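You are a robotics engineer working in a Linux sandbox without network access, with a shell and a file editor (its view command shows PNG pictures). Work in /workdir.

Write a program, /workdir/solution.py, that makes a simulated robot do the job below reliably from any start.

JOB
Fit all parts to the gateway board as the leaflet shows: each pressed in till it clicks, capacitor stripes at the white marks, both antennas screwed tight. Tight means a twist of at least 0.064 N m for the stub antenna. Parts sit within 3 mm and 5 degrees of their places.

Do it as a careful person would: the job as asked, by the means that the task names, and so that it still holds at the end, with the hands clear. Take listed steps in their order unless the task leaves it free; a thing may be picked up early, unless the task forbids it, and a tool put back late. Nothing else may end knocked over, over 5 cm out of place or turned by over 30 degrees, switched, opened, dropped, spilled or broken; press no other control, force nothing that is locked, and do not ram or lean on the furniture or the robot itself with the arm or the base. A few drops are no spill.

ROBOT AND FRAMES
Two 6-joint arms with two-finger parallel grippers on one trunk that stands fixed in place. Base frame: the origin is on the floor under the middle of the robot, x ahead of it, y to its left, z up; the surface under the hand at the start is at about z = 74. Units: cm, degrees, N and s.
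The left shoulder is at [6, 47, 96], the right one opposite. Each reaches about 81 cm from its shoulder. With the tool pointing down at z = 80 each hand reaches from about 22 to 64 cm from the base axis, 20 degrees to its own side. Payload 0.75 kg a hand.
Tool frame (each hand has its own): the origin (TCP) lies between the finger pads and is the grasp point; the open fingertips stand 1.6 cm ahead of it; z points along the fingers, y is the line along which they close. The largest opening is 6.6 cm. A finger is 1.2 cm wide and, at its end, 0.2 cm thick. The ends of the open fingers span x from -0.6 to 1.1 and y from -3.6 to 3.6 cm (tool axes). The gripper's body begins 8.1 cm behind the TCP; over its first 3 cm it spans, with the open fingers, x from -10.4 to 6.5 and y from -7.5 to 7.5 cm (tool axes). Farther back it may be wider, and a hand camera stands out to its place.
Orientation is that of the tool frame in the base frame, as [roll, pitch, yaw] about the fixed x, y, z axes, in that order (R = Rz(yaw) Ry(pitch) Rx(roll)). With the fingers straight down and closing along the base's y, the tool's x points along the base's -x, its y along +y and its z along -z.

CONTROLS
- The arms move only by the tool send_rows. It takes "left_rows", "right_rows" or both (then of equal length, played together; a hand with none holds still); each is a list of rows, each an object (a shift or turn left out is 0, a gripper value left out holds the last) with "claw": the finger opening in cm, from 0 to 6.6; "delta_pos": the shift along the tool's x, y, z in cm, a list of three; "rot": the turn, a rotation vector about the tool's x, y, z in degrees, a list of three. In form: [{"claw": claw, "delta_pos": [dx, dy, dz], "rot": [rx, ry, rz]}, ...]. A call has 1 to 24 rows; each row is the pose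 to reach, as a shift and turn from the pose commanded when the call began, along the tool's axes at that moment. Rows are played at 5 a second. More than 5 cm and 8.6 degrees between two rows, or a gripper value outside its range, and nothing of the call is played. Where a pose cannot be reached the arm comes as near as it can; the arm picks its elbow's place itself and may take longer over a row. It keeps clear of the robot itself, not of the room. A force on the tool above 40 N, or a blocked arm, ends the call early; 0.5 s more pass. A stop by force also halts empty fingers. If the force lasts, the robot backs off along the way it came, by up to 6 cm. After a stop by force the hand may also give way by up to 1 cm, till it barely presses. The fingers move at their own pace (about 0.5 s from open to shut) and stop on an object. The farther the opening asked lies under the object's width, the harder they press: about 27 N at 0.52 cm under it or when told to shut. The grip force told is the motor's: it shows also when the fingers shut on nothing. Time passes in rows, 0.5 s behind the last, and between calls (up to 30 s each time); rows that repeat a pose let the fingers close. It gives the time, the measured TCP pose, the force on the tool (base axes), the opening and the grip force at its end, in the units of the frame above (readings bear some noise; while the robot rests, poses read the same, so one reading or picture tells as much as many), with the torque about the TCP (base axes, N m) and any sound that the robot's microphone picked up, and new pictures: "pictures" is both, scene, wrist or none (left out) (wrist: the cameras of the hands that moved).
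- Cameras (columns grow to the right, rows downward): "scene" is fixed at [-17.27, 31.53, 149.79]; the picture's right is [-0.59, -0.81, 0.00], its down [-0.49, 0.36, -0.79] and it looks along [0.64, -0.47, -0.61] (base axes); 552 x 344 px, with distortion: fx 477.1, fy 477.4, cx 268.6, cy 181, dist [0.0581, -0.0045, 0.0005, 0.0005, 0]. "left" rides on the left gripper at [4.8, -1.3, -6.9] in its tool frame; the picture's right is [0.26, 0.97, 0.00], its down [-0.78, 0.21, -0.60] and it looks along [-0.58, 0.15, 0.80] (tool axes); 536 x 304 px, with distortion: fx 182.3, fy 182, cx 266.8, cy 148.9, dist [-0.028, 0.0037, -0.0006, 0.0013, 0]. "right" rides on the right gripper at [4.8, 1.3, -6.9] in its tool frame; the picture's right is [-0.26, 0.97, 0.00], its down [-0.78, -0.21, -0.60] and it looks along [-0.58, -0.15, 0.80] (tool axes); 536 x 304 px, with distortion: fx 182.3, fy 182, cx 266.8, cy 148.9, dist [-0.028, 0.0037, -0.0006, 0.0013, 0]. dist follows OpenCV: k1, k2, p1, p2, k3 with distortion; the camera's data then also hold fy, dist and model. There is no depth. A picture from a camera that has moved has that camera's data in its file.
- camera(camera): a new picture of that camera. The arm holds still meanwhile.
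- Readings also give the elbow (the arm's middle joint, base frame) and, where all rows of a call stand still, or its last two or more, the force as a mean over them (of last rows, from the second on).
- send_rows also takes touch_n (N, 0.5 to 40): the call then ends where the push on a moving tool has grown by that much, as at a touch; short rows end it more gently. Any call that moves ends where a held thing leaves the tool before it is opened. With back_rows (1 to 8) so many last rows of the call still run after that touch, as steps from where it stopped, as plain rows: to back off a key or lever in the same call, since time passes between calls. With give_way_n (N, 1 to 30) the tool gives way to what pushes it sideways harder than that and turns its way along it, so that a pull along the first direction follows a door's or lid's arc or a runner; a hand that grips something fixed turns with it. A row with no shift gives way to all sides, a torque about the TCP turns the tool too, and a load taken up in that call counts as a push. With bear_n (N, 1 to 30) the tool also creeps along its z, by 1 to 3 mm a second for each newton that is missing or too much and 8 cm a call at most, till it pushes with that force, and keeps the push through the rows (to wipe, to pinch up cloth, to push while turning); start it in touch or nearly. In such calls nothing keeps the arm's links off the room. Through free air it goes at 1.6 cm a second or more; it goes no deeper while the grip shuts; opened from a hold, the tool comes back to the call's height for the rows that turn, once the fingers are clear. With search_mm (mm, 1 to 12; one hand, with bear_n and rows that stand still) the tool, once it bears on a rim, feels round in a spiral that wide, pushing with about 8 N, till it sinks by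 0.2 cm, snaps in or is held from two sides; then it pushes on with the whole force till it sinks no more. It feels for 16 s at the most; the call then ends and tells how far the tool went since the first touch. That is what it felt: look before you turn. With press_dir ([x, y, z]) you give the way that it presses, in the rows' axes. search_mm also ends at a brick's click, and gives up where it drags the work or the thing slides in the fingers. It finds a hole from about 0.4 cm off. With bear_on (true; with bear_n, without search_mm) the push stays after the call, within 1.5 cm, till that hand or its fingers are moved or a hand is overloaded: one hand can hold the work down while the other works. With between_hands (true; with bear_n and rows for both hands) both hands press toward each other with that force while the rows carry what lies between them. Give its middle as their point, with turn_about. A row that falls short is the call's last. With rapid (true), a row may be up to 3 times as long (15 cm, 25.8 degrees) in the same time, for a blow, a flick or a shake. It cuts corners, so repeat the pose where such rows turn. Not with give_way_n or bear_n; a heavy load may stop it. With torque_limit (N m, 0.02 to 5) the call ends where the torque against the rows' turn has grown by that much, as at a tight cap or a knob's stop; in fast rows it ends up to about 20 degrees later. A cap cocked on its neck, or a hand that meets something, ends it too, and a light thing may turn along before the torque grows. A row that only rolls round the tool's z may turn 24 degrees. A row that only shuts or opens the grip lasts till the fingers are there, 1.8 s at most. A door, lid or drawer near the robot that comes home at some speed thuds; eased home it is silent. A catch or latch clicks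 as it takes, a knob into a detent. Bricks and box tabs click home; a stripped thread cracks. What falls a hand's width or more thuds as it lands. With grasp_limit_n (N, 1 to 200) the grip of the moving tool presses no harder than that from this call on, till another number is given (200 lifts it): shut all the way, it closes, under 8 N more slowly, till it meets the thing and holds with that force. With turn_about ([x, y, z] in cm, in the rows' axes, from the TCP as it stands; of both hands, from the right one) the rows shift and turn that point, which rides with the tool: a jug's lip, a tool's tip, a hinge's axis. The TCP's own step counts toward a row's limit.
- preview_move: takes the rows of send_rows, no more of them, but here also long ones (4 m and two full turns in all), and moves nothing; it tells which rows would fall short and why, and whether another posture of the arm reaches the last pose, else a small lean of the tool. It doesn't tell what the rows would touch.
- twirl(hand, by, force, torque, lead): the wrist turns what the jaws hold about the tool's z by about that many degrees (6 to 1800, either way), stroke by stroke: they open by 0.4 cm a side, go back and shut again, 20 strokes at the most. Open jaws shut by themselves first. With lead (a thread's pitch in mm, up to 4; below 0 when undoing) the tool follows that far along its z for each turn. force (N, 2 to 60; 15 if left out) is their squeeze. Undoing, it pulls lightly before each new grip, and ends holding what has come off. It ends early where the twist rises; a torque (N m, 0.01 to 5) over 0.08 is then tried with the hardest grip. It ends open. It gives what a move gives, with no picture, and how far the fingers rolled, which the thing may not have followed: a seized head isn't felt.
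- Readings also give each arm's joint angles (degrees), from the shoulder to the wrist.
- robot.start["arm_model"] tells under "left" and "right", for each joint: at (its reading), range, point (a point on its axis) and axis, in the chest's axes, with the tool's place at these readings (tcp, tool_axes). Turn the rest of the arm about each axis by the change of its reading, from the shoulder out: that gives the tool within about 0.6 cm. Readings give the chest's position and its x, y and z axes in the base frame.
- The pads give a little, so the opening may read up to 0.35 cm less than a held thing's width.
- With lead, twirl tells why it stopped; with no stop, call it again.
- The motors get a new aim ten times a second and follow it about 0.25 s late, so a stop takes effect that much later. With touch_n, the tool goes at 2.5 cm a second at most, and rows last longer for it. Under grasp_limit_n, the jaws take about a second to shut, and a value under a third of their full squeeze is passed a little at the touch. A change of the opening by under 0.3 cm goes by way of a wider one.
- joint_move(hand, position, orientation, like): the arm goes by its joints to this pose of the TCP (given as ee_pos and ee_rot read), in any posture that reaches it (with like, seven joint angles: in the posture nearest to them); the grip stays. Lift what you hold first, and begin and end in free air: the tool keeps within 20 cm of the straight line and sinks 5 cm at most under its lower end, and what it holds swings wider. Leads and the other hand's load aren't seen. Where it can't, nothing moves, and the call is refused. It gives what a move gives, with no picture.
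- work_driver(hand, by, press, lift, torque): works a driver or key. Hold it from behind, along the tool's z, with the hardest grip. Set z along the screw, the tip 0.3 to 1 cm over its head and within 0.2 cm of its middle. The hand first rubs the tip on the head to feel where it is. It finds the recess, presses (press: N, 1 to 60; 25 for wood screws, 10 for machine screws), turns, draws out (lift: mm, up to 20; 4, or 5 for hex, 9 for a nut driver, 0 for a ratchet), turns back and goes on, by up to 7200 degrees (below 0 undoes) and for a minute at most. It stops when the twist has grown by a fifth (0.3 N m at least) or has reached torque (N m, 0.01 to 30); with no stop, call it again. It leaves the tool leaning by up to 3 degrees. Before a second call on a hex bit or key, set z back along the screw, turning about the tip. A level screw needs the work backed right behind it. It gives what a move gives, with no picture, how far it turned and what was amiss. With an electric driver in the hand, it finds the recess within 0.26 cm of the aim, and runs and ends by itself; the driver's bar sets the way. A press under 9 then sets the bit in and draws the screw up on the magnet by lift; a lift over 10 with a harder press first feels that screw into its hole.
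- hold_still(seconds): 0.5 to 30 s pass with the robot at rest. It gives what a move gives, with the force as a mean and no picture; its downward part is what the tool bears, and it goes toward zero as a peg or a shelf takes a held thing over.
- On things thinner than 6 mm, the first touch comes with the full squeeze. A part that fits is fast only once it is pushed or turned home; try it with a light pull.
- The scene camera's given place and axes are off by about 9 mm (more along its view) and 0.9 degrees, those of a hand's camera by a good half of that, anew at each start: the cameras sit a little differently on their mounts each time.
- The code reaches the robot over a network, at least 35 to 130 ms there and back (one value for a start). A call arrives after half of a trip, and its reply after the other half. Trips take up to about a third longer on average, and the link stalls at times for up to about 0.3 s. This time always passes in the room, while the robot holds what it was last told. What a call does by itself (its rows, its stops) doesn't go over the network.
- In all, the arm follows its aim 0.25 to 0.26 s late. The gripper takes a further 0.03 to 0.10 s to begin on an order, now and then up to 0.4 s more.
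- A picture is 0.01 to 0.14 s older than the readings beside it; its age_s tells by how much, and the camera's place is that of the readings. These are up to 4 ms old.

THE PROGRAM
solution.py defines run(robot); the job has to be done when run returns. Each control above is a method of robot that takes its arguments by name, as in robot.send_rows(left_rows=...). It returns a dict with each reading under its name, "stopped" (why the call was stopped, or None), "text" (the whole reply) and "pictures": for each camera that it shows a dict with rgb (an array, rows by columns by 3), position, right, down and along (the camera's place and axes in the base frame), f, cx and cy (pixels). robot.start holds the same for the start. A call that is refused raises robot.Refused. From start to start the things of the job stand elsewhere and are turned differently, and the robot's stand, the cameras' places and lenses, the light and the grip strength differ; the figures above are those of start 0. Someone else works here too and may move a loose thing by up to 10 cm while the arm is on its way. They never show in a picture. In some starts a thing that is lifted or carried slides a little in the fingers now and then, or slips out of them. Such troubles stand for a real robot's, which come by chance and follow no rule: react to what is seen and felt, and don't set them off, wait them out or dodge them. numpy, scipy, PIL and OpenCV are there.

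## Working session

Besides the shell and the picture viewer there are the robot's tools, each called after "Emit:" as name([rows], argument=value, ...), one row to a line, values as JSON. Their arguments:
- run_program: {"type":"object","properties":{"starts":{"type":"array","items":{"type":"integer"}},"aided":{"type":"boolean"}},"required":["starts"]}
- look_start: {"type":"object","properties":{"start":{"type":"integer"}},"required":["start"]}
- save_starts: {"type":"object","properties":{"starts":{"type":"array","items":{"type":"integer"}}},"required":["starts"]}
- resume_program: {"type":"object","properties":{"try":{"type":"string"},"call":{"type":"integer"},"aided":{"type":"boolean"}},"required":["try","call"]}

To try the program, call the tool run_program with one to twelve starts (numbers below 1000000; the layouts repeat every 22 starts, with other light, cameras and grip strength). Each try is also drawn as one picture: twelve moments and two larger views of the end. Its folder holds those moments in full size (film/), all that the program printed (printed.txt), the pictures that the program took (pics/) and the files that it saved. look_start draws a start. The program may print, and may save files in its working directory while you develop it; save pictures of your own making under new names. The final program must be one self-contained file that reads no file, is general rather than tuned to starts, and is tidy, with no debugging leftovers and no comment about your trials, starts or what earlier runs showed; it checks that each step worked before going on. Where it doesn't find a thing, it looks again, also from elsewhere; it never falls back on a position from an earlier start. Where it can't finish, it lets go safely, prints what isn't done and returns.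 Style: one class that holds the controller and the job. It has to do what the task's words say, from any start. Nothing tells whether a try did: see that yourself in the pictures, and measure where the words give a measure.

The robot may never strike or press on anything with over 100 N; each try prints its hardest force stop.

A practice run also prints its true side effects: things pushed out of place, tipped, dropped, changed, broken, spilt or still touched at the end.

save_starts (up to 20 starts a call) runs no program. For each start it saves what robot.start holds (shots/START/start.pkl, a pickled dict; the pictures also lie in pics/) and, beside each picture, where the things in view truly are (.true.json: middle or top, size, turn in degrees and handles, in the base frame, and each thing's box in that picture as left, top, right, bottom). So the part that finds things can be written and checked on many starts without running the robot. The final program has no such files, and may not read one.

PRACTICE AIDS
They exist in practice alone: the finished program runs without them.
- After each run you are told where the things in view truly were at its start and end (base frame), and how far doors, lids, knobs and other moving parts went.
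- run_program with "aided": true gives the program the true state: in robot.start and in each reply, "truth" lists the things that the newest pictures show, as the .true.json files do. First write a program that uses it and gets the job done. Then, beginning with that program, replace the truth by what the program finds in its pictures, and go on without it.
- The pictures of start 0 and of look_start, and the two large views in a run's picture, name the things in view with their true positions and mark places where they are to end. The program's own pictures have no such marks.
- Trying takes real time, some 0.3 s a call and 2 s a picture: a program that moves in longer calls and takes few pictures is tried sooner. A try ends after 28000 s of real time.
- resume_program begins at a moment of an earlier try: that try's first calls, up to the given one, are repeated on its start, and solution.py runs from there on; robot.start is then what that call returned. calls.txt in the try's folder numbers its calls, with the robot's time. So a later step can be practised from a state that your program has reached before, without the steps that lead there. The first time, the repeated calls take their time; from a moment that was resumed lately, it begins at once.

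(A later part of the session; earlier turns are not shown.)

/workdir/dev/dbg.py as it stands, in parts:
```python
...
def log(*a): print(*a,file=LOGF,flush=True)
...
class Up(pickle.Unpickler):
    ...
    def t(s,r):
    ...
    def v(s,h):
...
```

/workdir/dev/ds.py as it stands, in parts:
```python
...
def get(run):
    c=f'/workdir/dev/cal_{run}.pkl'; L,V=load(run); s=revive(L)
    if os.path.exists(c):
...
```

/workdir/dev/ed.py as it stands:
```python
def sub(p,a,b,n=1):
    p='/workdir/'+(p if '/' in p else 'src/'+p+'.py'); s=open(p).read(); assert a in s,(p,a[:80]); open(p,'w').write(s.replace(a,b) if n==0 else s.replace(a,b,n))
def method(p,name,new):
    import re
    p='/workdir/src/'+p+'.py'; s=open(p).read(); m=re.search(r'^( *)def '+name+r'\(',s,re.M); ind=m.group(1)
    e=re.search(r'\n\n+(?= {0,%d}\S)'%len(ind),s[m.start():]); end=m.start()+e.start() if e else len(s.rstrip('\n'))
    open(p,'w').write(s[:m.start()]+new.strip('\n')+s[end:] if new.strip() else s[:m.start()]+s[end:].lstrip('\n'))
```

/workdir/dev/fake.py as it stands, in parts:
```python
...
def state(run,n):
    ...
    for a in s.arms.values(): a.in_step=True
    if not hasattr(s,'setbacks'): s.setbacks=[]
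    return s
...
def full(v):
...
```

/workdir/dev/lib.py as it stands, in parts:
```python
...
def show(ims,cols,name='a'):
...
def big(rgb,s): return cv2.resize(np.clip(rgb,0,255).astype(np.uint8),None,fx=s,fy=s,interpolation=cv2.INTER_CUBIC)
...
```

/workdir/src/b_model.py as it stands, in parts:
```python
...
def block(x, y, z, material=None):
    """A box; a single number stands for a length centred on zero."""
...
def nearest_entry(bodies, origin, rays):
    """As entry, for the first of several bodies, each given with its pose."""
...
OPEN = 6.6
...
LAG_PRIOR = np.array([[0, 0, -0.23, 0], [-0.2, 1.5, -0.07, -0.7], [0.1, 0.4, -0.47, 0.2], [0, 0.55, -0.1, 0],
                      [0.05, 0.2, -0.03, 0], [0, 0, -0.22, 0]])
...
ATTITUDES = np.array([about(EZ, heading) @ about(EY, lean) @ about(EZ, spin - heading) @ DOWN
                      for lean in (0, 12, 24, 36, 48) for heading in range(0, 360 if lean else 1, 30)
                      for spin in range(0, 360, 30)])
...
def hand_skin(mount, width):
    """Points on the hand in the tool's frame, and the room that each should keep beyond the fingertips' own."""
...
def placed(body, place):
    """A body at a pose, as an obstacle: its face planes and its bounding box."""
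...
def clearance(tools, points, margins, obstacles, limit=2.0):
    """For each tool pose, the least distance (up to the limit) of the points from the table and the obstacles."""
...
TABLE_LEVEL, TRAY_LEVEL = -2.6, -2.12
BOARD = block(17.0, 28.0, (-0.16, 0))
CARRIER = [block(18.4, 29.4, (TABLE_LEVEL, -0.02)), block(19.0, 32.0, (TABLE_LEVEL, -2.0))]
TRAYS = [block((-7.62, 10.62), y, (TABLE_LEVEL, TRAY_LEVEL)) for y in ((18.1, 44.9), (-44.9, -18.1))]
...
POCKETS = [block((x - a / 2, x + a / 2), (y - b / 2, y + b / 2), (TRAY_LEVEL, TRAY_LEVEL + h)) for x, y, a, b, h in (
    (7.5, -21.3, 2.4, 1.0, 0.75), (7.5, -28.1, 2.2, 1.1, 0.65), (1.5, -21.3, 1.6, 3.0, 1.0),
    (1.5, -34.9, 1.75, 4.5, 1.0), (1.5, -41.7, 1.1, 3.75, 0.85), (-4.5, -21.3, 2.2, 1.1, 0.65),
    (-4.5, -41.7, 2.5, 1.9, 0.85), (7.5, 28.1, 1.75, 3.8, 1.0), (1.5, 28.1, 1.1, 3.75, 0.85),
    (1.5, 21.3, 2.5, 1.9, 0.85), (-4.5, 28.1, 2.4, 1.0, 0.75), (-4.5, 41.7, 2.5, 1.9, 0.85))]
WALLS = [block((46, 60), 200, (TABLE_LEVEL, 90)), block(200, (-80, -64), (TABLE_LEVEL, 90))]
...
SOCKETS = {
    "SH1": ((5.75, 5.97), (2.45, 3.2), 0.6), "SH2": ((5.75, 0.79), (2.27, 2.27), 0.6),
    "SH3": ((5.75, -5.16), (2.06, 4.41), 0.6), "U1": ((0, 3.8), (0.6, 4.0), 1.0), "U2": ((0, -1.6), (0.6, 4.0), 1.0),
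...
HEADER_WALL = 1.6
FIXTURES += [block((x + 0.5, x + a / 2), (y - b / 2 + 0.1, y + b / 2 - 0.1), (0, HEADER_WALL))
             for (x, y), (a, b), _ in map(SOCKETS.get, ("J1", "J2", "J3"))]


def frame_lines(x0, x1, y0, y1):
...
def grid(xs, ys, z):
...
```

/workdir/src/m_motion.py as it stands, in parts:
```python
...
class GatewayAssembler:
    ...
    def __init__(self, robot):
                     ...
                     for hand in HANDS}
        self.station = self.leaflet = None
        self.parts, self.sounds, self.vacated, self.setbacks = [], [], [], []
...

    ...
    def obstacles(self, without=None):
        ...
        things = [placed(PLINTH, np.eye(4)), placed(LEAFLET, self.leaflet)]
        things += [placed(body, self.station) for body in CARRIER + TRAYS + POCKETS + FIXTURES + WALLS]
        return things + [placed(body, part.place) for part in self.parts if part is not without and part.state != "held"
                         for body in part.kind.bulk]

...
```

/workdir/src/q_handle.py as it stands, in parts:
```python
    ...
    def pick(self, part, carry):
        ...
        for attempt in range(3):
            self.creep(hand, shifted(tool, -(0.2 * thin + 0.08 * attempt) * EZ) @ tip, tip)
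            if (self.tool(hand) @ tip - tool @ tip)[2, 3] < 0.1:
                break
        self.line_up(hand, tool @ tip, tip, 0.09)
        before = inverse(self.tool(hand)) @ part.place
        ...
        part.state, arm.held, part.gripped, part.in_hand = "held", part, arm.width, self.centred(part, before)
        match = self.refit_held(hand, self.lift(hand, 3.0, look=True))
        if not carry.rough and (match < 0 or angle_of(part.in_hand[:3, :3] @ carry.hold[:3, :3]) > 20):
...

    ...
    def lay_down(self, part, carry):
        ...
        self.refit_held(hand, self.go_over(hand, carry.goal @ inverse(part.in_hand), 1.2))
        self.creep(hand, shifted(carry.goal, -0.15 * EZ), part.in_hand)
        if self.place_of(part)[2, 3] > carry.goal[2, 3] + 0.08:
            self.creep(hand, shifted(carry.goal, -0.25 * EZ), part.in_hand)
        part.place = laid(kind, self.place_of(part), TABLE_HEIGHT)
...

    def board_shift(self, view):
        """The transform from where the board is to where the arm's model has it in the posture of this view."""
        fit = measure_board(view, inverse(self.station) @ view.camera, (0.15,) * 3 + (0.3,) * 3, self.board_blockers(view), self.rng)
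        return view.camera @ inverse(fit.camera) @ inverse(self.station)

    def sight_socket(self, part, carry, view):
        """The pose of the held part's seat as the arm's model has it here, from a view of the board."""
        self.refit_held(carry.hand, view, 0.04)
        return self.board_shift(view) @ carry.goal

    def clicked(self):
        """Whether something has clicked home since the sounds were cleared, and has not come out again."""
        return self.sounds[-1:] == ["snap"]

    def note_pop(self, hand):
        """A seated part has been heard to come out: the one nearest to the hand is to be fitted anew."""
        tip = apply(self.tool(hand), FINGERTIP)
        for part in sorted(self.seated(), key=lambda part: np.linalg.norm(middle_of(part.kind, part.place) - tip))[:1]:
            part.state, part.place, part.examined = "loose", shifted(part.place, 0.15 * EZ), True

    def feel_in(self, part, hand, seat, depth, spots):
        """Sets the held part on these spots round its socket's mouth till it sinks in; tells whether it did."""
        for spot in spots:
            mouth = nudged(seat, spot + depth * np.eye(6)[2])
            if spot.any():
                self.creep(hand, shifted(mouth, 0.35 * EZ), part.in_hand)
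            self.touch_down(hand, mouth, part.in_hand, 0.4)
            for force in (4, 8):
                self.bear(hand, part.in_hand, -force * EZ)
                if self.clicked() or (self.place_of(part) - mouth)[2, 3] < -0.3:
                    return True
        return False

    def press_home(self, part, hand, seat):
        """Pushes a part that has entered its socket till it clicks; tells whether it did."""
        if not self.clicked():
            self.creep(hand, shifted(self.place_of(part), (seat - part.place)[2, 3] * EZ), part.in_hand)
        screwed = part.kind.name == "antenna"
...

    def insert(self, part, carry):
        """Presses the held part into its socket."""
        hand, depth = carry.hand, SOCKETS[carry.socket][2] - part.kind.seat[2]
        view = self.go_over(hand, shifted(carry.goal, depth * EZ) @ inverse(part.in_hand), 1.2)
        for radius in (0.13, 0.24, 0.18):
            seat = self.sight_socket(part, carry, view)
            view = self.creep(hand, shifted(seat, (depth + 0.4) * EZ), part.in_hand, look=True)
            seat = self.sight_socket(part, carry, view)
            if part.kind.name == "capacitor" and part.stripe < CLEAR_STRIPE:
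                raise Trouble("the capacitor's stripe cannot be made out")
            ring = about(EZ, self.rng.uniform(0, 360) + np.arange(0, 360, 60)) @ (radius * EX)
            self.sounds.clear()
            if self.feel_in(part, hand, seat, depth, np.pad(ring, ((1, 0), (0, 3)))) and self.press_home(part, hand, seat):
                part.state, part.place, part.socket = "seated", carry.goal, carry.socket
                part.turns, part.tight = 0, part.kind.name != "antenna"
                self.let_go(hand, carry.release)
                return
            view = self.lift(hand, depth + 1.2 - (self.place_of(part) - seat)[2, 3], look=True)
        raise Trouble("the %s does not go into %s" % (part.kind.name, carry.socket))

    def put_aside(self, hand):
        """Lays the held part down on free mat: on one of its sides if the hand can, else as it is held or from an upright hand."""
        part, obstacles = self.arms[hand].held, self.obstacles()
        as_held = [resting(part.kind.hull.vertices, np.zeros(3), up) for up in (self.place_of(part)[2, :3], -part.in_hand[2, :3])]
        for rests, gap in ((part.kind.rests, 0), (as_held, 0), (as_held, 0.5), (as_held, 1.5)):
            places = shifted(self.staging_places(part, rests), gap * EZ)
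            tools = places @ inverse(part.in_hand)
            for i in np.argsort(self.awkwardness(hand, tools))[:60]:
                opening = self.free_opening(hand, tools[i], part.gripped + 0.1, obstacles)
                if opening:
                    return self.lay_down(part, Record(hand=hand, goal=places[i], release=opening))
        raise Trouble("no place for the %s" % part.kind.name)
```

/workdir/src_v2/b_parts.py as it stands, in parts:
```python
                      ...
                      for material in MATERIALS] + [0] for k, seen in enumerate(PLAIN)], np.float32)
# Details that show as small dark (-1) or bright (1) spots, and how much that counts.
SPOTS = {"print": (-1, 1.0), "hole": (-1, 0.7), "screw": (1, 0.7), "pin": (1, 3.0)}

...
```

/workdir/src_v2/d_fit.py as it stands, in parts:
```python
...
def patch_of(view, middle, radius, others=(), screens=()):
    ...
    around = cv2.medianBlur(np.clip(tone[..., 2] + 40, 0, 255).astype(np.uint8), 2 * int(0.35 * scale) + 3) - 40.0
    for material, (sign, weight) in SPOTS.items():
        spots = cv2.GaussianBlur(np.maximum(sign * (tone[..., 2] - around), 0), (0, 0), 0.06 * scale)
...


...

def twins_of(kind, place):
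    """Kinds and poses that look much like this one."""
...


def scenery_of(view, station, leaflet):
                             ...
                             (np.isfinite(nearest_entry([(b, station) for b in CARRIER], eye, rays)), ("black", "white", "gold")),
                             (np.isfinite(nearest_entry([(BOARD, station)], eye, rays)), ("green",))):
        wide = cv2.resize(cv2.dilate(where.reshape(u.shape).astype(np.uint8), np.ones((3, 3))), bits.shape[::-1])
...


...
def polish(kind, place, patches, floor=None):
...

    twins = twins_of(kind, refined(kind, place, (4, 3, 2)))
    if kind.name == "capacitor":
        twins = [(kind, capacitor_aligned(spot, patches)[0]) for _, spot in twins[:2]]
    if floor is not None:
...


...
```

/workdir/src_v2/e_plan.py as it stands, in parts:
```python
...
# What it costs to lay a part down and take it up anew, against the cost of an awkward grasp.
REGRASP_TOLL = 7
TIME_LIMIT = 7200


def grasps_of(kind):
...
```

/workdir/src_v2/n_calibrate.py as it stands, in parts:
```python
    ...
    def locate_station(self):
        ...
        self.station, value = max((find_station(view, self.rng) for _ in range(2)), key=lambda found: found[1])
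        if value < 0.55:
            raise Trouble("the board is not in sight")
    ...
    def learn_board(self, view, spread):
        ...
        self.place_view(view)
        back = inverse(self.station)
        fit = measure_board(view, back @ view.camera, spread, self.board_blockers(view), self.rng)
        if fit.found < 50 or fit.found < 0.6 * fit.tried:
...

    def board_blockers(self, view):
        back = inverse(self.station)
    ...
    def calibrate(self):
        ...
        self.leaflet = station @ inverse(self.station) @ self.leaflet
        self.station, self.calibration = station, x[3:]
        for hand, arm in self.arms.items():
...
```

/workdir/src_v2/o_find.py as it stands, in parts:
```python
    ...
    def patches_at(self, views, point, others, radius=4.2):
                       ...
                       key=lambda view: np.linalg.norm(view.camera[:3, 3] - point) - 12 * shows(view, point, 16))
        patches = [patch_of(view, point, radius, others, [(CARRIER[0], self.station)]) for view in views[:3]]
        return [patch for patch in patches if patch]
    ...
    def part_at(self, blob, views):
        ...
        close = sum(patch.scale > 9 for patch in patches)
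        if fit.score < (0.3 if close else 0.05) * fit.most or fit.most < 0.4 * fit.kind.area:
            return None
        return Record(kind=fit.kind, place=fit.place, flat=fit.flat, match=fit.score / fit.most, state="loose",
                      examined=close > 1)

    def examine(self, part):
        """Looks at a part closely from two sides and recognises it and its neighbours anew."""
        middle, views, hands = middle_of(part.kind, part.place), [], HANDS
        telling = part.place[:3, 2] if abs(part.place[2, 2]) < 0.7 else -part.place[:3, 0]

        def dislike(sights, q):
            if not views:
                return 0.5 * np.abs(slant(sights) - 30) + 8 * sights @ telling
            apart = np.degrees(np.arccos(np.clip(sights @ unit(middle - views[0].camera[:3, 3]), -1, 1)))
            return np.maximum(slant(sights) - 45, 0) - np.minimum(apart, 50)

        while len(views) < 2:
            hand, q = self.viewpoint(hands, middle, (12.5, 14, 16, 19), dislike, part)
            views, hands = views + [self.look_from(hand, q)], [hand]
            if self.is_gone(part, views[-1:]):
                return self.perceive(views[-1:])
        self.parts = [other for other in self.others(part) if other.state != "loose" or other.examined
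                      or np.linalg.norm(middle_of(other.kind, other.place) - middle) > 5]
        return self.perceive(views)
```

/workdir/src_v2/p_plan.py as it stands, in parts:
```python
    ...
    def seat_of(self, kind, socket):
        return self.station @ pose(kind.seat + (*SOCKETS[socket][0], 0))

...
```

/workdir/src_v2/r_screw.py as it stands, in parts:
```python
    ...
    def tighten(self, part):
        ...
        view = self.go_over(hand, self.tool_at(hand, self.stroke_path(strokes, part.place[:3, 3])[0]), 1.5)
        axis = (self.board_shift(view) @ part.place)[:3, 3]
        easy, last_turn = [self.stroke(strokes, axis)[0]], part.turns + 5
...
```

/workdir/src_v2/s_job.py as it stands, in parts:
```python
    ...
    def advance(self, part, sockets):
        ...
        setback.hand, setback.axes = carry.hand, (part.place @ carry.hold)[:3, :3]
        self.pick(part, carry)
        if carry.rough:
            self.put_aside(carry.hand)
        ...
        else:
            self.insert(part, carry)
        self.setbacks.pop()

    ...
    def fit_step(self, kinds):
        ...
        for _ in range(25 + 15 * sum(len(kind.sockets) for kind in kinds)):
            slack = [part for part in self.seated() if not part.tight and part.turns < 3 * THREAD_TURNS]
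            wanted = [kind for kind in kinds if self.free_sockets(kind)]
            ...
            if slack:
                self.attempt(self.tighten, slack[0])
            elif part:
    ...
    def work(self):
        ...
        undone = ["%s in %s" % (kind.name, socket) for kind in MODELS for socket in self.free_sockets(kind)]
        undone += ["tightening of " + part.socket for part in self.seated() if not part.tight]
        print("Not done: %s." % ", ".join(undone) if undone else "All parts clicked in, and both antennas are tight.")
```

```bash
cd /workdir; cat > /tmp/e3.py <<'EOF'
import sys; sys.path.insert(0,'/workdir/dev')
from ed import *
# board pose
sub('m_motion','self.station = self.leaflet = None','self.station = self.board = self.leaflet = None')
sub('m_motion','''        things += [placed(body, self.station) for body in CARRIER + TRAYS + POCKETS + FIXTURES + WALLS]
''','''        things += [placed(body, self.station) for body in CARRIER + TRAYS + POCKETS + WALLS]
        things += [placed(body, self.board) for body in FIXTURES]
''')
sub('n_calibrate','''        if value < 0.55:''','''        self.board = self.station
        if value < 0.55:''')
sub('n_calibrate','self.station, self.calibration = station, x[3:]','self.station, self.board, self.calibration = station, station, x[3:]')
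sub('n_calibrate','''        back = inverse(self.station)
        near =''','''        back = inverse(self.board)
        near =''')
sub('n_calibrate','self.board_blockers(view)','self.board_blockers()')
sub('n_calibrate','def board_blockers(self, view)','def board_blockers(self)')
sub('p_plan','return self.station @ pose(kind.seat','return self.board @ pose(kind.seat')
method('q_handle','board_shift','''
    def board_shift(self, view):
        """The transform from where the board is to where the arm's model has it in the posture of this view.
        The board has some play in its carrier; if it has slid, that is noted."""
        blockers, best = self.board_blockers(), (0.5, None, None)
        for slide in sorted(grid(*[np.linspace(-0.8, 0.8, 9)] * 2, 0), key=np.linalg.norm):
            fit = measure_board(view, inverse(self.board @ pose(slide)) @ view.camera, (0.15,) * 3 + (0.3,) * 3, blockers, self.rng)
            best = max(best, (fit.found / (fit.tried + 4) + 0.15 * (not slide.any()), slide, fit), key=lambda found: found[0])
            if best[0] > 0.7:
                break
        if best[1] is None:
            return np.eye(4)
        slid = self.board @ pose(best[1]) @ inverse(self.board)
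        self.board = slid @ self.board
        for part in self.seated():
            part.place = slid @ part.place
        return view.camera @ inverse(best[2].camera) @ inverse(self.board)
''')
method('q_handle','sight_socket','''
    def sight_socket(self, part, carry, view):
        """The pose of the held part's seat as the arm's model has it here, from a view of the board."""
        self.refit_held(carry.hand, view)
        return self.board_shift(view) @ self.goal_of(part, carry)

    def goal_of(self, part, carry):
        return pose(self.seat_of(part.kind, carry.socket)[:3, 3], carry.goal[:3, :3])
''')
sub('r_screw','''axis = (self.board_shift(view) @ part.place)[:3, 3]''','''shift = self.board_shift(view)
        axis = (shift @ part.place)[:3, 3]''')
# handling
sub('q_handle','''0.08 * attempt) * EZ) @ tip, tip)''','''0.08 * attempt) * EZ) @ tip, tip, free=not thin)''')
sub('q_handle','''self.line_up(hand, tool @ tip, tip, 0.09)''','''self.line_up(hand, tool @ tip, tip, 0.09, free=not thin)''')
sub('q_handle','''self.lift(hand, 3.0, look=True))''','''self.lift(hand, 3.0, look=True), fresh=True)''')
sub('q_handle','''-0.15 * EZ), part.in_hand)''','''-0.15 * EZ), part.in_hand, free=False)''')
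sub('q_handle','''-0.25 * EZ), part.in_hand)''','''-0.25 * EZ), part.in_hand, free=False)''')
method('q_handle','feel_in','''
    def feel_in(self, part, hand, seat, depth, spots):
        """Sets the held part on these spots round its socket's mouth till it sinks in; tells whether it did."""
        for spot in spots:
            mouth = nudged(seat, spot + depth * np.eye(6)[2])
            if spot.any():
                self.hop(hand, part.in_hand, max(self.place_of(part)[2, 3], mouth[2, 3]) + 0.15)
            self.touch_down(hand, mouth, part.in_hand, 0.35)
            for force in (4, 9, 15):
                self.bear(hand, part.in_hand, -force * EZ, *[WIGGLE] * (force > 4))
                sunk_in = (mouth - self.place_of(part))[2, 3]
                if self.clicked() or sunk_in > 0.3:
                    return True
                if force > 4 and sunk_in < 0.1 and part.kind.name != "capacitor":
                    break
        return False
''')
sub('q_handle','''(seat - part.place)[2, 3] * EZ), part.in_hand)''','''(seat - part.place)[2, 3] * EZ), part.in_hand, free=False)''')
method('q_handle','insert','''
    def insert(self, part, carry):
        """Presses the held part into its socket."""
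        hand, kind = carry.hand, part.kind
        depth, clear_of_wall = SOCKETS[carry.socket][2] - kind.seat[2], -0.15 * self.board[:3, 0] * ("plug" in kind.name)
        if kind.name == "capacitor" and part.stripe < CLEAR_STRIPE:
            raise Trouble("the capacitor's stripe cannot be made out")
        view = self.go_over(hand, shifted(carry.goal, depth * EZ + clear_of_wall) @ inverse(part.in_hand), 1.2)
        for radius in (0.12, 0.22, 0.17):
            seat = self.sight_socket(part, carry, view)
            view = self.creep(hand, shifted(seat, (depth + 0.4) * EZ + clear_of_wall), part.in_hand, look=True)
            seat = self.sight_socket(part, carry, view)
            spots = np.pad(about(EZ, self.rng.uniform(0, 360) + np.arange(0, 360, 60)) @ (radius * EX), ((1, 0), (0, 3)))
            self.sounds.clear()
            if self.feel_in(part, hand, seat, depth, spots):
                home = self.press_home(part, hand, seat)
                if home or self.stands_in(part, hand, seat, depth):
                    part.state, part.place, part.socket = "seated", self.goal_of(part, carry), carry.socket
                    part.turns, part.fast = 0, home and kind.name != "antenna"
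                    self.let_go(hand, carry.release)
                    return
            view = self.lift(hand, depth + 1.2 - (self.place_of(part) - seat)[2, 3], look=True)
        raise Trouble("the %s does not go into %s" % (kind.name, carry.socket))

    def stands_in(self, part, hand, seat, depth):
        """Whether a look shows the held part upright and well inside its socket."""
        self.refit_held(hand, self.rest(hand, look=True))
        off = difference(self.place_of(part), seat)
        return np.linalg.norm(off[:2]) < 0.35 and off[2] < depth - 0.25 and np.linalg.norm(off[3:5]) < 9

    def press_top(self, part):
        """Pushes a part that stands in its socket home with the shut fingertips; if it does not click, it counts as loose."""
        tip, obstacles, options = pose(FINGERTIP), self.obstacles(part), []
        tools = pose(apply(part.place, part.kind.height * EZ), ATTITUDES) @ inverse(tip)
        for hand in HANDS:
            room = clearance(tools, *hand_skin(self.arms[hand].mount, 0), obstacles, 0.5)
            costs = self.awkwardness(hand, tools) + slant(tools[:, :3, 2]) / 10 + 20 * (0.5 - room)
            options.append((costs.min(), hand, tools[costs.argmin()]))
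        hand, tool = min(options, key=lambda option: option[0])[1:]
        part.state, part.examined = "loose", True
        self.use(hand)
        self.rest(hand, 0)
        top = self.board_shift(self.go_over(hand, tool, 1.8)) @ tool @ tip
        self.sounds.clear()
        self.creep(hand, shifted(top, 1.0 * EZ), tip)
        self.touch_down(hand, top, tip, 0)
        for force in (8, 15, 21, 26, 30):
            if not self.clicked():
                self.bear(hand, tip, -force * EZ)
        gap = (self.tool(hand) @ tip - top)[2, 3]
        part.fast = self.clicked() or abs(gap) < 0.1
        part.state, part.place = ("seated", part.place) if part.fast else ("loose", shifted(part.place, max(gap, 0) * EZ))
        self.rest(hand)
        self.lift(hand, 3.5)
        self.rest(hand, OPEN)
''')
sub('e_plan','''TIME_LIMIT = 7200''','''# Sideways shifts that help a pressed part slide down the bevel of its socket.
WIGGLE = 0.08 * np.array([EX, -EX, EY, -EY, 0 * EZ])
TIME_LIMIT = 7200''')
sub('r_screw','part.tight','part.fast',0)
sub('s_job','''if not part.tight and part.turns < 3 * THREAD_TURNS]''','''if not part.fast and part.turns < 3 * THREAD_TURNS]''')
sub('s_job','''self.attempt(self.tighten, slack[0])''','''self.attempt(self.tighten if slack[0].kind.name == "antenna" else self.press_top, slack[0])''')
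sub('s_job','''if not part.tight]''','''if not part.fast]''')
sub('s_job','''        self.pick(part, carry)
''','''        earlier = self.setbacks_at(part)
        self.pick(part, carry)
        self.setbacks = [setback for setback in self.setbacks if all(setback is not other for other in earlier)]
''')
sub('s_job','''            self.insert(part, carry)
        self.setbacks.pop()''','''            self.insert(part, carry)''')
# staging on narrow feet is a last resort
sub('p_plan','''        if kind.name == "capacitor":
            top''','''        costs[:, 1 + len(seats):] += TOPPLE_TOLL * (kind.area < 8 and ups[1 + len(seats):, 2:] > 0.9)
        if kind.name == "capacitor":
            top''')
sub('p_plan','''TOPPLE_TOLL * (kind.area < 8 and ups[1 + len(seats):, 2:] > 0.9)''','''TOPPLE_TOLL * (len(kind.bulk) == 2 and kind.name != "heat sink") * (ups[1 + len(seats):, 2:] > 0.9)''')
sub('e_plan','''REGRASP_TOLL = 7
''','''REGRASP_TOLL = 7
# And what it costs on top of that to stand it on its narrow foot.
TOPPLE_TOLL = 8
''')
# perception
sub('b_parts','"hole": (-1, 0.7)','"hole": (-1, 4.0)')
sub('d_fit','''(np.isfinite(nearest_entry([(BOARD, station)], eye, rays)), ("green",))):''','''(np.isfinite(nearest_entry([(b, station) for b in (BOARD, HEADERS)], eye, rays)), ("green",))):''')
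sub('b_model','''             for (x, y), (a, b), _ in map(SOCKETS.get, ("J1", "J2", "J3"))]
''','''             for (x, y), (a, b), _ in map(SOCKETS.get, ("J1", "J2", "J3"))]
HEADERS = block((-6.5, -5.1), (0.6, 12.9), (0, HEADER_WALL))
''')
sub('o_find','for view in views[:3]]','for view in views[:4]]')
sub('o_find','''        if fit.score < (0.3 if close else 0.05) * fit.most or fit.most < 0.4 * fit.kind.area:
            return None
''','''        corners = apply(inverse(self.station) @ fit.place, fit.kind.hull.vertices)
        unsupported = corners[:, 2].min() > TRAY_LEVEL + 1.2 or (np.abs(corners[:, :2].mean(0)) < (9.2, 14.7)).all()
        if unsupported or fit.score < (0.3 if close else 0.05) * fit.most or fit.most < 0.4 * fit.kind.area:
            return None
''')
method('o_find','examine','''
    def examine(self, part):
        """Looks at a part closely from two sides, and from more till its telling faces have been seen; gives what it finds there."""
        middle, views, hands, found = middle_of(part.kind, part.place), [], HANDS, []

        def dislike(sights, q):
            if not views:
                return 0.5 * np.abs(slant(sights) - 30) + 8 * sights @ unit(sum(unseen, 0.01 * EZ))
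            if len(views) > 1:
                return np.maximum(slant(sights) - 55, 0) + 60 * sights @ unseen[0]
            apart = np.degrees(np.arccos(np.clip(sights @ unit(middle - views[0].camera[:3, 3]), -1, 1)))
            return np.maximum(slant(sights) - 45, 0) - np.minimum(apart, 50)

        while part and len(views) < 4:
            unseen = [face for face in telling_faces(part.kind, part.place)
                      if all(unit(view.camera[:3, 3] - middle) @ face < 0.3 for view in views)]
            if len(views) > 1 and not unseen:
                break
            hand, q = self.viewpoint(hands, middle, (12.5, 14, 16, 19), dislike, part)
            if len(views) > 1 and unit((self.tool_at(hand, q) @ self.arms[hand].mount)[:3, 3] - middle) @ unseen[0] < 0.3:
                break
            views, hands = views + [self.look_from(hand, q)], [hand]
            if len(views) == 1 and self.is_gone(part, views):
                return self.perceive(views)
            if len(views) > 1:
                self.parts = [other for other in self.others(part) if all(other is not new for new in found) and (
                    other.state != "loose" or other.examined or np.linalg.norm(middle_of(other.kind, other.place) - middle) > 5)]
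                found = self.perceive(views)
                part = next((new for new in found if np.linalg.norm(middle_of(new.kind, new.place) - middle) < 1.5), None)
        return found
''')
sub('d_fit','''def twins_of(''','''def telling_faces(kind, place):
    """The directions, of a part's top and its front, that tell it from its twins and cannot be seen from above."""
    faces = [place[:3, 2]] + [-place[:3, 0]] * ("plug" in kind.name or "card" in kind.name)
    return [face for face in faces if abs(face[2]) < 0.7]


def twins_of(''')
EOF
python /tmp/e3.py; grep -n "clip(spots" src/d_fit.py; cat dev/t64.py | head -30
```

```text
90:        evidence[..., MATERIALS.index(material)] += weight * np.clip(spots / 6 - 0.5, -1, 1)
from fake import *
from t63 import ALL,st
import sys
s=state('018_start0',52); rng=np.random.default_rng(int(sys.argv[1]))
for a in s.arms.values(): a.base=np.eye(4); a.held=None
NAME={'medium':'medium','small':'small','long':'long','heat':'heat','blade':'fuse','three':'3-','four':'4-','five':'5-','plug':'relay','capacitor':'capac','radio':'card','stub':'anten'}
def mk(t):
    w=t['name'].replace('-',' ').split()[0]; kind=[k for k in MODELS if NAME[w] in k.name][0]
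    hs=np.array([np.ptp(apply(r,kind.hull.vertices)[:,2]) for r in kind.rests]); h=np.ptp(t['foot_top_z'])
    i=np.argmin(np.abs(slant(-kind.rests[:,2,:3])-t['tilt'])/30+np.abs(hs-h)+rng.uniform(0,.1,len(hs))); c=np.array(t['centre']); P=pose((c[0],c[1],74),about(EZ,rng.uniform(0,360)))@kind.rests[i]
    sk=skin(kind.hull,.4); ob=[placed(b,s.station) for b in CARRIER+TRAYS+POCKETS]
    for _ in range(40):
        if clearance(P[None],sk,np.zeros(len(sk)),ob)[0]>-.03: break
        P=shifted(P,.06*EZ)
    return Record(kind=kind,place=P,flat=True,match=1,state='loose',examined=True,t=t)
if __name__=='__main__':
  R=[]
  for n in range(int(sys.argv[2]),20,2):
    s.station=st[n]; s.parts=[mk(t) for t in ALL if t['n']==n]; s.setbacks=[]
    for _ in range(100):
        s.leaflet=s.station@pose([20.5,rng.uniform(-12,12),TABLE_LEVEL]); L=placed(LEAFLET,s.leaflet)
        if all((L.normals@p.place[:3,3]+L.heights).max()>2 for p in s.parts): break
    for p in s.parts:
        t0=time.time(); c=s.plan(p,p.kind.sockets[:1]); t1=time.time(); k=0
        if c is None:
            c=s.plan_snatch(p); k=1+(c is None); T=p.place@c.hold if c else None
            print(n,p.kind.name,'r%.0f'%p.t['r'],p.t['loc'].round(0),'z%.1f'%(apply(p.place,p.kind.hull.vertices)[:,2].min()-74),'%.1fs %.1fs'%(t1-t0,time.time()-t1),'NONE' if c is None else f"cost {c.cost:.1f} lean {slant(T[:3,2]):.0f} cant {np.degrees(np.arcsin(T[2,1])):.0f} y{c.hold[:3,1].round(2)}",flush=True)
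        R.append((k,t1-t0,getattr(c,'more',0)))
  R=np.array(R); print(np.bincount(R[:,0].astype(int)),R[:,1].mean(),np.bincount(R[:,2].astype(int)))
```

```bash
cd /workdir; cat > /tmp/e4.py <<'EOF'
import sys; sys.path.insert(0,'/workdir/dev')
from ed import *
sub('b_parts','''# Details that show as small dark (-1) or bright (1) spots, and how much that counts.
SPOTS = {"print": (-1, 1.0), "hole": (-1, 4.0), "screw": (1, 0.7), "pin": (1, 3.0)}''',
'''# Details that show as small dark (-1) or bright (1) spots: the least contrast, and how much their lack and their sight count.
SPOTS = {"print": (-1, 3, 0.5, 1.0), "hole": (-1, 10, 2.0, 1.0), "screw": (1, 3, 0.35, 0.7), "pin": (1, 3, 1.5, 3.0)}''')
sub('d_fit','for material, (sign, weight) in SPOTS','for material, (sign, contrast, lack, sight) in SPOTS')
sub('d_fit','weight * np.clip(spots / 6 - 0.5, -1, 1)','np.minimum(lack * (spots / contrast - 1), sight)')
sub('dev/fake.py','''    if not hasattr(s,'setbacks')''','''    for a in s.arms.values():
        a.trim=np.zeros(6); a.lag=LAG_PRIOR.copy()
    if not hasattr(s,'board'): s.board=s.station
    if not hasattr(s,'setbacks')''')
EOF
python /tmp/e4.py
cat > dev/t82.py <<'EOF'
from fake import *
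np.set_printoptions(precision=1,suppress=True,linewidth=200)
import sys
for run in sys.argv[1:]:
    s=GatewayAssembler.__new__(GatewayAssembler); V=[v for v in views(run,0,760) if 'examine' in v.tag]
    for a,b in zip(V,V[1:]):
        if b.n-a.n>4: continue
        s.station,s.leaflet=b.station,b.leaflet; tgt=[p for p in b.parts if p.state=='loose' and not p.examined and 'plug' in p.kind.name and shows(full(b),middle_of(p.kind,p.place),12) and np.linalg.norm(p.place[:3,3]-b.camera[:3,3])<17]
        if not tgt: continue
        full(a); res=[]
        for hole in ((-1,3,.35,.7),(-1,10,2.,1.)):
            SPOTS['hole']=hole; s.rng=np.random.default_rng(0); s.vacated=[]; s.parts=[p for p in b.parts if p not in tgt]
            res.append(' '.join(f'{p.kind.name[0]} {middle_of(p.kind,p.place)} x{p.place[:3,0]} z{p.place[:3,2]} m{p.match:.2f}' for p in s.perceive([a,b]) if 'plug' in p.kind.name))
        print(run[4:],b.n,res[0],'=>',res[1] if res[0][:-4]!=res[1][:-4] else res[1][-4:],flush=True)
EOF
cd dev; (timeout 500 python t82.py 021_start0 021_start2 > /tmp/o1 2>&1 & timeout 500 python t82.py 021_start5 021_start12 > /tmp/o2 2>&1; wait); cat /tmp/o1 /tmp/o2 | sed 's/  */ /g; s/\b0\././g' | cut -c1-260 | head -30
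```

```text
start0 329 3 [ 66. -36.5 75.2] x[-.5 .8 -. ] z[-. -. 1.] m1.37 => 3 [ 66. -36.5 75.2] x[-.5 .8 -. ] z[-. . 1.] m1.37
start0 354 4 [ 68.7 -17.3 75.3] x[.2 1. . ] z[ . -. 1.] m1.30 => 1.33
start0 370 5 [ 45.6 -75.9 75.1] x[-.6 .8 -. ] z[. . 1.] m1.43 => 5 [ 45.6 -75.8 75.2] x[ .6 -.8 -. ] z[. . 1.] m0.95
start0 444 4 [ 35.7 -30.7 75.2] x[ 1. -. .] z[-. . 1.] m1.25 => 1.25
start0 445 4 [ 35.7 -30.7 75.2] x[ 1. -.1 . ] z[-. . 1.] m1.31 => 4 [ 35.7 -30.7 75.2] x[ 1. -.1 . ] z[-. -. 1.] m1.30
start0 610 4 [ 33. -30.6 74.6] x[-. -. 1.] z[-1. -. -.] m1.13 5 [ 25.7 -30.2 75.9] x[ 1. -.3 . ] z[.3 1. . ] m0.39 => 4 [ 33. -30.6 74.6] x[-. -. 1.] z[-1. -. -.] m1.13 5 [ 25.7 -30. 75.9] x[ 1. -.3 . ] z[.3 1. . ] m0.36
start0 611 4 [ 33.1 -30.6 74.6] x[-. -. 1.] z[-1. -. -.] m1.09 5 [ 25.7 -29.1 74.7] x[ . -. 1.] z[ .9 -.4 -. ] m0.50 => 4 [ 33.1 -30.6 74.6] x[-. -. 1.] z[-1. -. -.] m1.09 4 [ 25.4 -29.8 74.6] x[ . -. 1.] z[ .9 -.4 -. ] m0.46
start0 630 4 [ 35.3 -30. 74.6] x[ . -. 1.] z[ .5 -.9 -. ] m1.15 => 1.15
start0 644 4 [ 35.6 -30.3 74.6] x[ . -. 1.] z[-.2 -1. -. ] m1.19 => 1.19
start0 658 4 [ 35.4 -30.2 74.6] x[ . -. 1.] z[ .2 -1. -. ] m1.16 5 [50.4 -3. 75.7] x[.9 .4 . ] z[ . -. -1.] m0.80 => 4 [ 35.4 -30.2 74.6] x[ . -. 1.] z[ .2 -1. -. ] m1.16 5 [50.5 -3. 75.7] x[-.9 -.4 . ] z[. . 1.] m0.78
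start0 659 => 
start0 672 4 [ 35.5 -30.2 74.6] x[-. -. 1.] z[-.2 -1. -. ] m1.18 => 1.18
start0 686 4 [ 35.6 -30.2 74.6] x[ . -. 1.] z[-.2 -1. -. ] m1.17 5 [48.6 -8.2 76.4] x[ .6 -.8 . ] z[ .8 .6 -. ] m0.82 => 4 [ 35.6 -30.2 74.6] x[ . -. 1.] z[-.2 -1. -. ] m1.18 4 [50.8 -5. 76. ] x[-.5 -.9 -. ] z[-.9 .5 -. ] m0.84
start0 687 => 
start0 701 4 [ 35.5 -30.2 74.6] x[-. -. 1.] z[-.2 -1. -. ] m1.17 5 [52.9 -.6 75.3] x[-.2 . 1. ] z[-.9 .4 -.2] m1.03 => 4 [ 35.5 -30.2 74.6] x[-. -. 1.] z[-.2 -1. -. ] m1.17 4 [51.7 -3.3 76. ] x[-1. . .2] z[.2 .1 1. ] m0.99
start0 702 => 
start0 719 4 [ 35.5 -30.2 74.6] x[ . -. 1.] z[ .2 -1. -. ] m1.16 4 [49.4 -4.3 76. ] x[-.9 -.3 . ] z[ .3 -.9 . ] m0.73 => 4 [ 35.5 -30.2 74.6] x[ . -. 1.] z[ .2 -1. -. ] m1.16 5 [48.2 -7.4 76.4] x[-.9 -.4 . ] z[ .4 -.9 -. ] m0.68
start0 720 => 
Traceback (most recent call last):
 File "/workdir/dev/t82.py", line 12, in <module>
 SPOTS['hole']=hole; s.rng=np.random.default_rng(0); s.vacated=[]; s.parts=[p for p in b.parts if p not in tgt]
 ^^^^^^^^^^^^
ValueError: The truth value of an array with more than one element is ambiguous. Use a.any() or a.all()
start5 359 5 [ 59. -68.4 75.7] x[ .8 -.6 -. ] z[ . -. 1.] m1.01 => 1.02
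start5 697 3 [ 70.1 -36.4 75.2] x[-1. .2 . ] z[. . 1.] m1.28 => 3 [ 70. -36.3 75.2] x[ 1. -.2 -. ] z[. . 1.] m1.24
start5 698 3 [ 70. -36.3 75.1] x[-1. .2 . ] z[ . -. 1.] m1.30 => 1.30
Traceback (most recent call last):
 File "/workdir/dev/t82.py", line 12, in <module>
 SPOTS['hole']=hole; s.rng=np.random.default_rng(0); s.vacated=[]; s.parts=[p for p in b.parts if p not in tgt]
 ^^^^^^^^^^^^
```

```bash
cd /workdir/dev; cat > t83.py <<'EOF'
from fake import *
T=[]
for run,n,mid in (('021_start0',370,(45.6,-75.9,75.1)),('021_start5',697,(70.1,-36.4,75.2)),('021_start5',359,(59,-68.4,75.7))):
    for v in [v for v in views(run,n-4,n+1) if 'examine' in v.tag][-3:]:
        P=patch_of(full(v),np.array(mid),2.4); t=cv2.resize(big(P.rgb,1),(170,170),interpolation=cv2.INTER_CUBIC); d=unit(v.camera[:3,3]-mid); cv2.putText(t,'%d eye %.1f %.1f'%(v.n,d[0],d[1]),(1,11),0,.42,(255,255,0),1); T.append(t)
show(T,9)
EOF
python t83.py
```

```text
Traceback (most recent call last):
  File "/workdir/dev/t83.py", line 5, in <module>
    P=patch_of(full(v),np.array(mid),2.4); t=cv2.resize(big(P.rgb,1),(170,170),interpolation=cv2.INTER_CUBIC); d=unit(v.camera[:3,3]-mid); cv2.putText(t,'%d eye %.1f %.1f'%(v.n,d[0],d[1]),(1,11),0,.42,(255,255,0),1); T.append(t)
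                                                            ^^^^^
AttributeError: 'NoneType' object has no attribute 'rgb'
```

View /workdir/v/a.png

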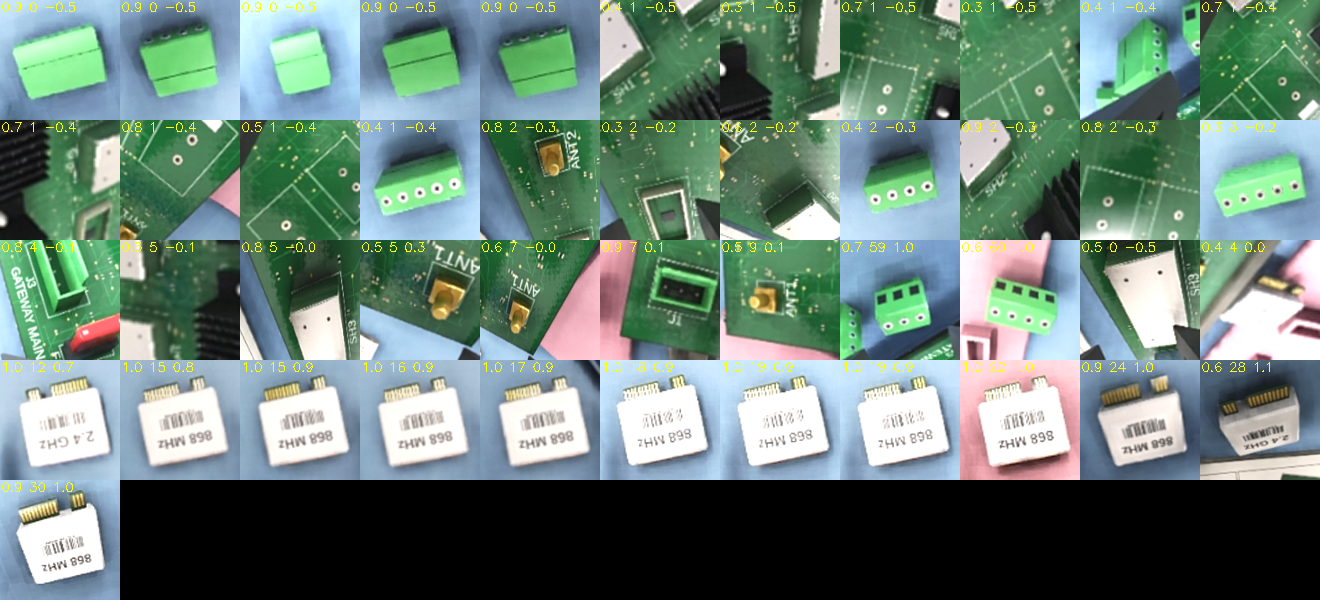

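```bash
cd /workdir/dev; sed -i "s/views(run,n-4,n+1) if 'examine' in v.tag\]\[-3:\]/views(run,n-4,n) if 'examine' in v.tag][-2:]/; s/show(T,9)/show(T,6)/" t83.py; python t83.py
```

```text
Traceback (most recent call last):
  File "/workdir/dev/t83.py", line 5, in <module>
    P=patch_of(full(v),np.array(mid),2.4); t=cv2.resize(big(P.rgb,1),(170,170),interpolation=cv2.INTER_CUBIC); d=unit(v.camera[:3,3]-mid); cv2.putText(t,'%d eye %.1f %.1f'%(v.n,d[0],d[1]),(1,11),0,.42,(255,255,0),1); T.append(t)
                                                            ^^^^^
AttributeError: 'NoneType' object has no attribute 'rgb'
```

View /workdir/v/a.png

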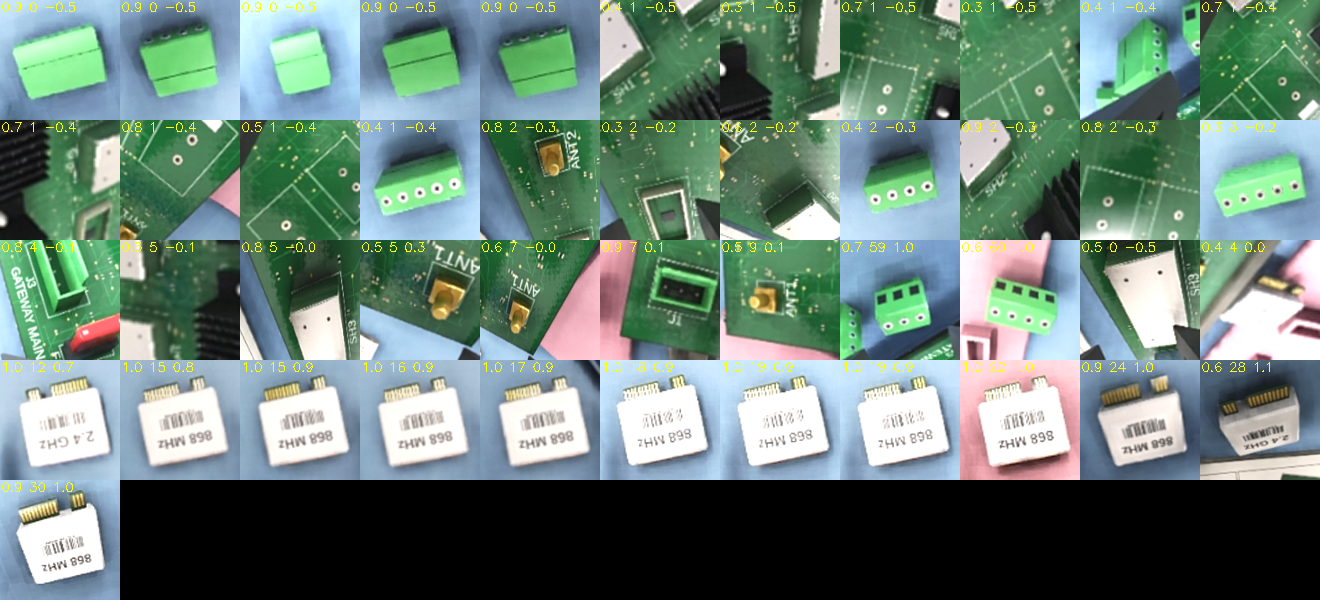

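```bash
cd /workdir/dev; sed -i "s/P=patch_of(full(v),np.array(mid),2.4); t=/P=patch_of(full(v),np.array(mid),2.4)\n        if P is None: continue\n        t=/" t83.py; python t83.py && echo ok
```

```text
ok
```

View /workdir/v/a.png

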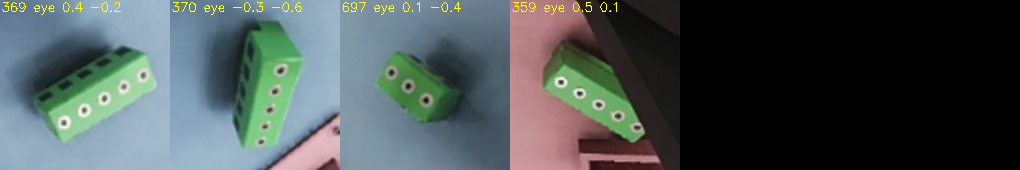

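```bash
cd /workdir/dev; cat > t84.py <<'EOF'
from fake import *
import sys
SPOTS['hole']=(-1,3,.35,.7)
def marks(kind,place,patch):
    facing=-unit(apply(inverse(place),patch.camera[:3,3])-kind.height/2*EZ)[0]
    if facing<.15: return None
    c=np.array([p.vertices.mean(0) for p in kind.pieces if p.material=='hole']); o=grid([0],[0],0)+np.outer(np.linspace(-.25,.25,5),EZ)
    L=inverse(patch.camera)@place; H=project(patch.lens,apply(L,(c[:,None]+o).reshape(-1,3))); B=project(patch.lens,apply(L,((c[1:]+c[:-1])[:,None]/2+o).reshape(-1,3)))
    if sample(patch.free.astype(np.float32),H).mean()<.7: return None
    g=patch.rgb[...,1]; f=lambda X:np.log(sample(g,X)+8).reshape(-1,5).mean(0)
    ch=materials_in(patch.rgb)[...,PLAIN.index('green')]
    return facing,(f(B)-f(H)).max(),sample(ch,H).reshape(-1,5).mean(0).min()
tiles=[]
for run in ('021_start0','021_start2','021_start5','021_start12'):
    seen=[]
    for v in views(run,0,900):
        if 'lift' in v.tag or 'insert' in v.tag: continue
        for p in v.parts:
            mid=middle_of(p.kind,p.place)
            if p.state=='loose' and 'plug' in p.kind.name and p.match>.6 and (np.abs(apply(inverse(v.station),mid)[:2])>(11,16.5)).any() and np.linalg.norm(mid-v.camera[:3,3])<19 and sum(np.linalg.norm(mid-q)<1 for q in seen)<5:
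                if not hasattr(v,'scenery'): full(v)
                P=patch_of(v,mid,2.2) if shows(v,mid,12) else None
                if P is None: continue
                f=fit_edges(p.kind,p.place,[P],resting_prior(p.kind,p.place))[0]; sc,most=fine_score(p.kind,f,[P])
                if sc<.7*most: continue
                for pl in (f,f@pose(rotation=about(EZ,180))):
                    m=marks(p.kind,pl,P)
                    if m and m[0]<.8: seen.append(mid); t=cv2.resize(big(P.rgb*1.2,1),(110,110),interpolation=cv2.INTER_CUBIC); cv2.putText(t,'%.1f %.2f %.1f'%m,(1,11),0,.42,(255,255,0),1); tiles.append((m[1],t))
tiles.sort(key=lambda t:t[0]); print(len(tiles)); show([t[1] for t in tiles[::len(tiles)//37+1]],12)
EOF
python t84.py
```

```text
90
```

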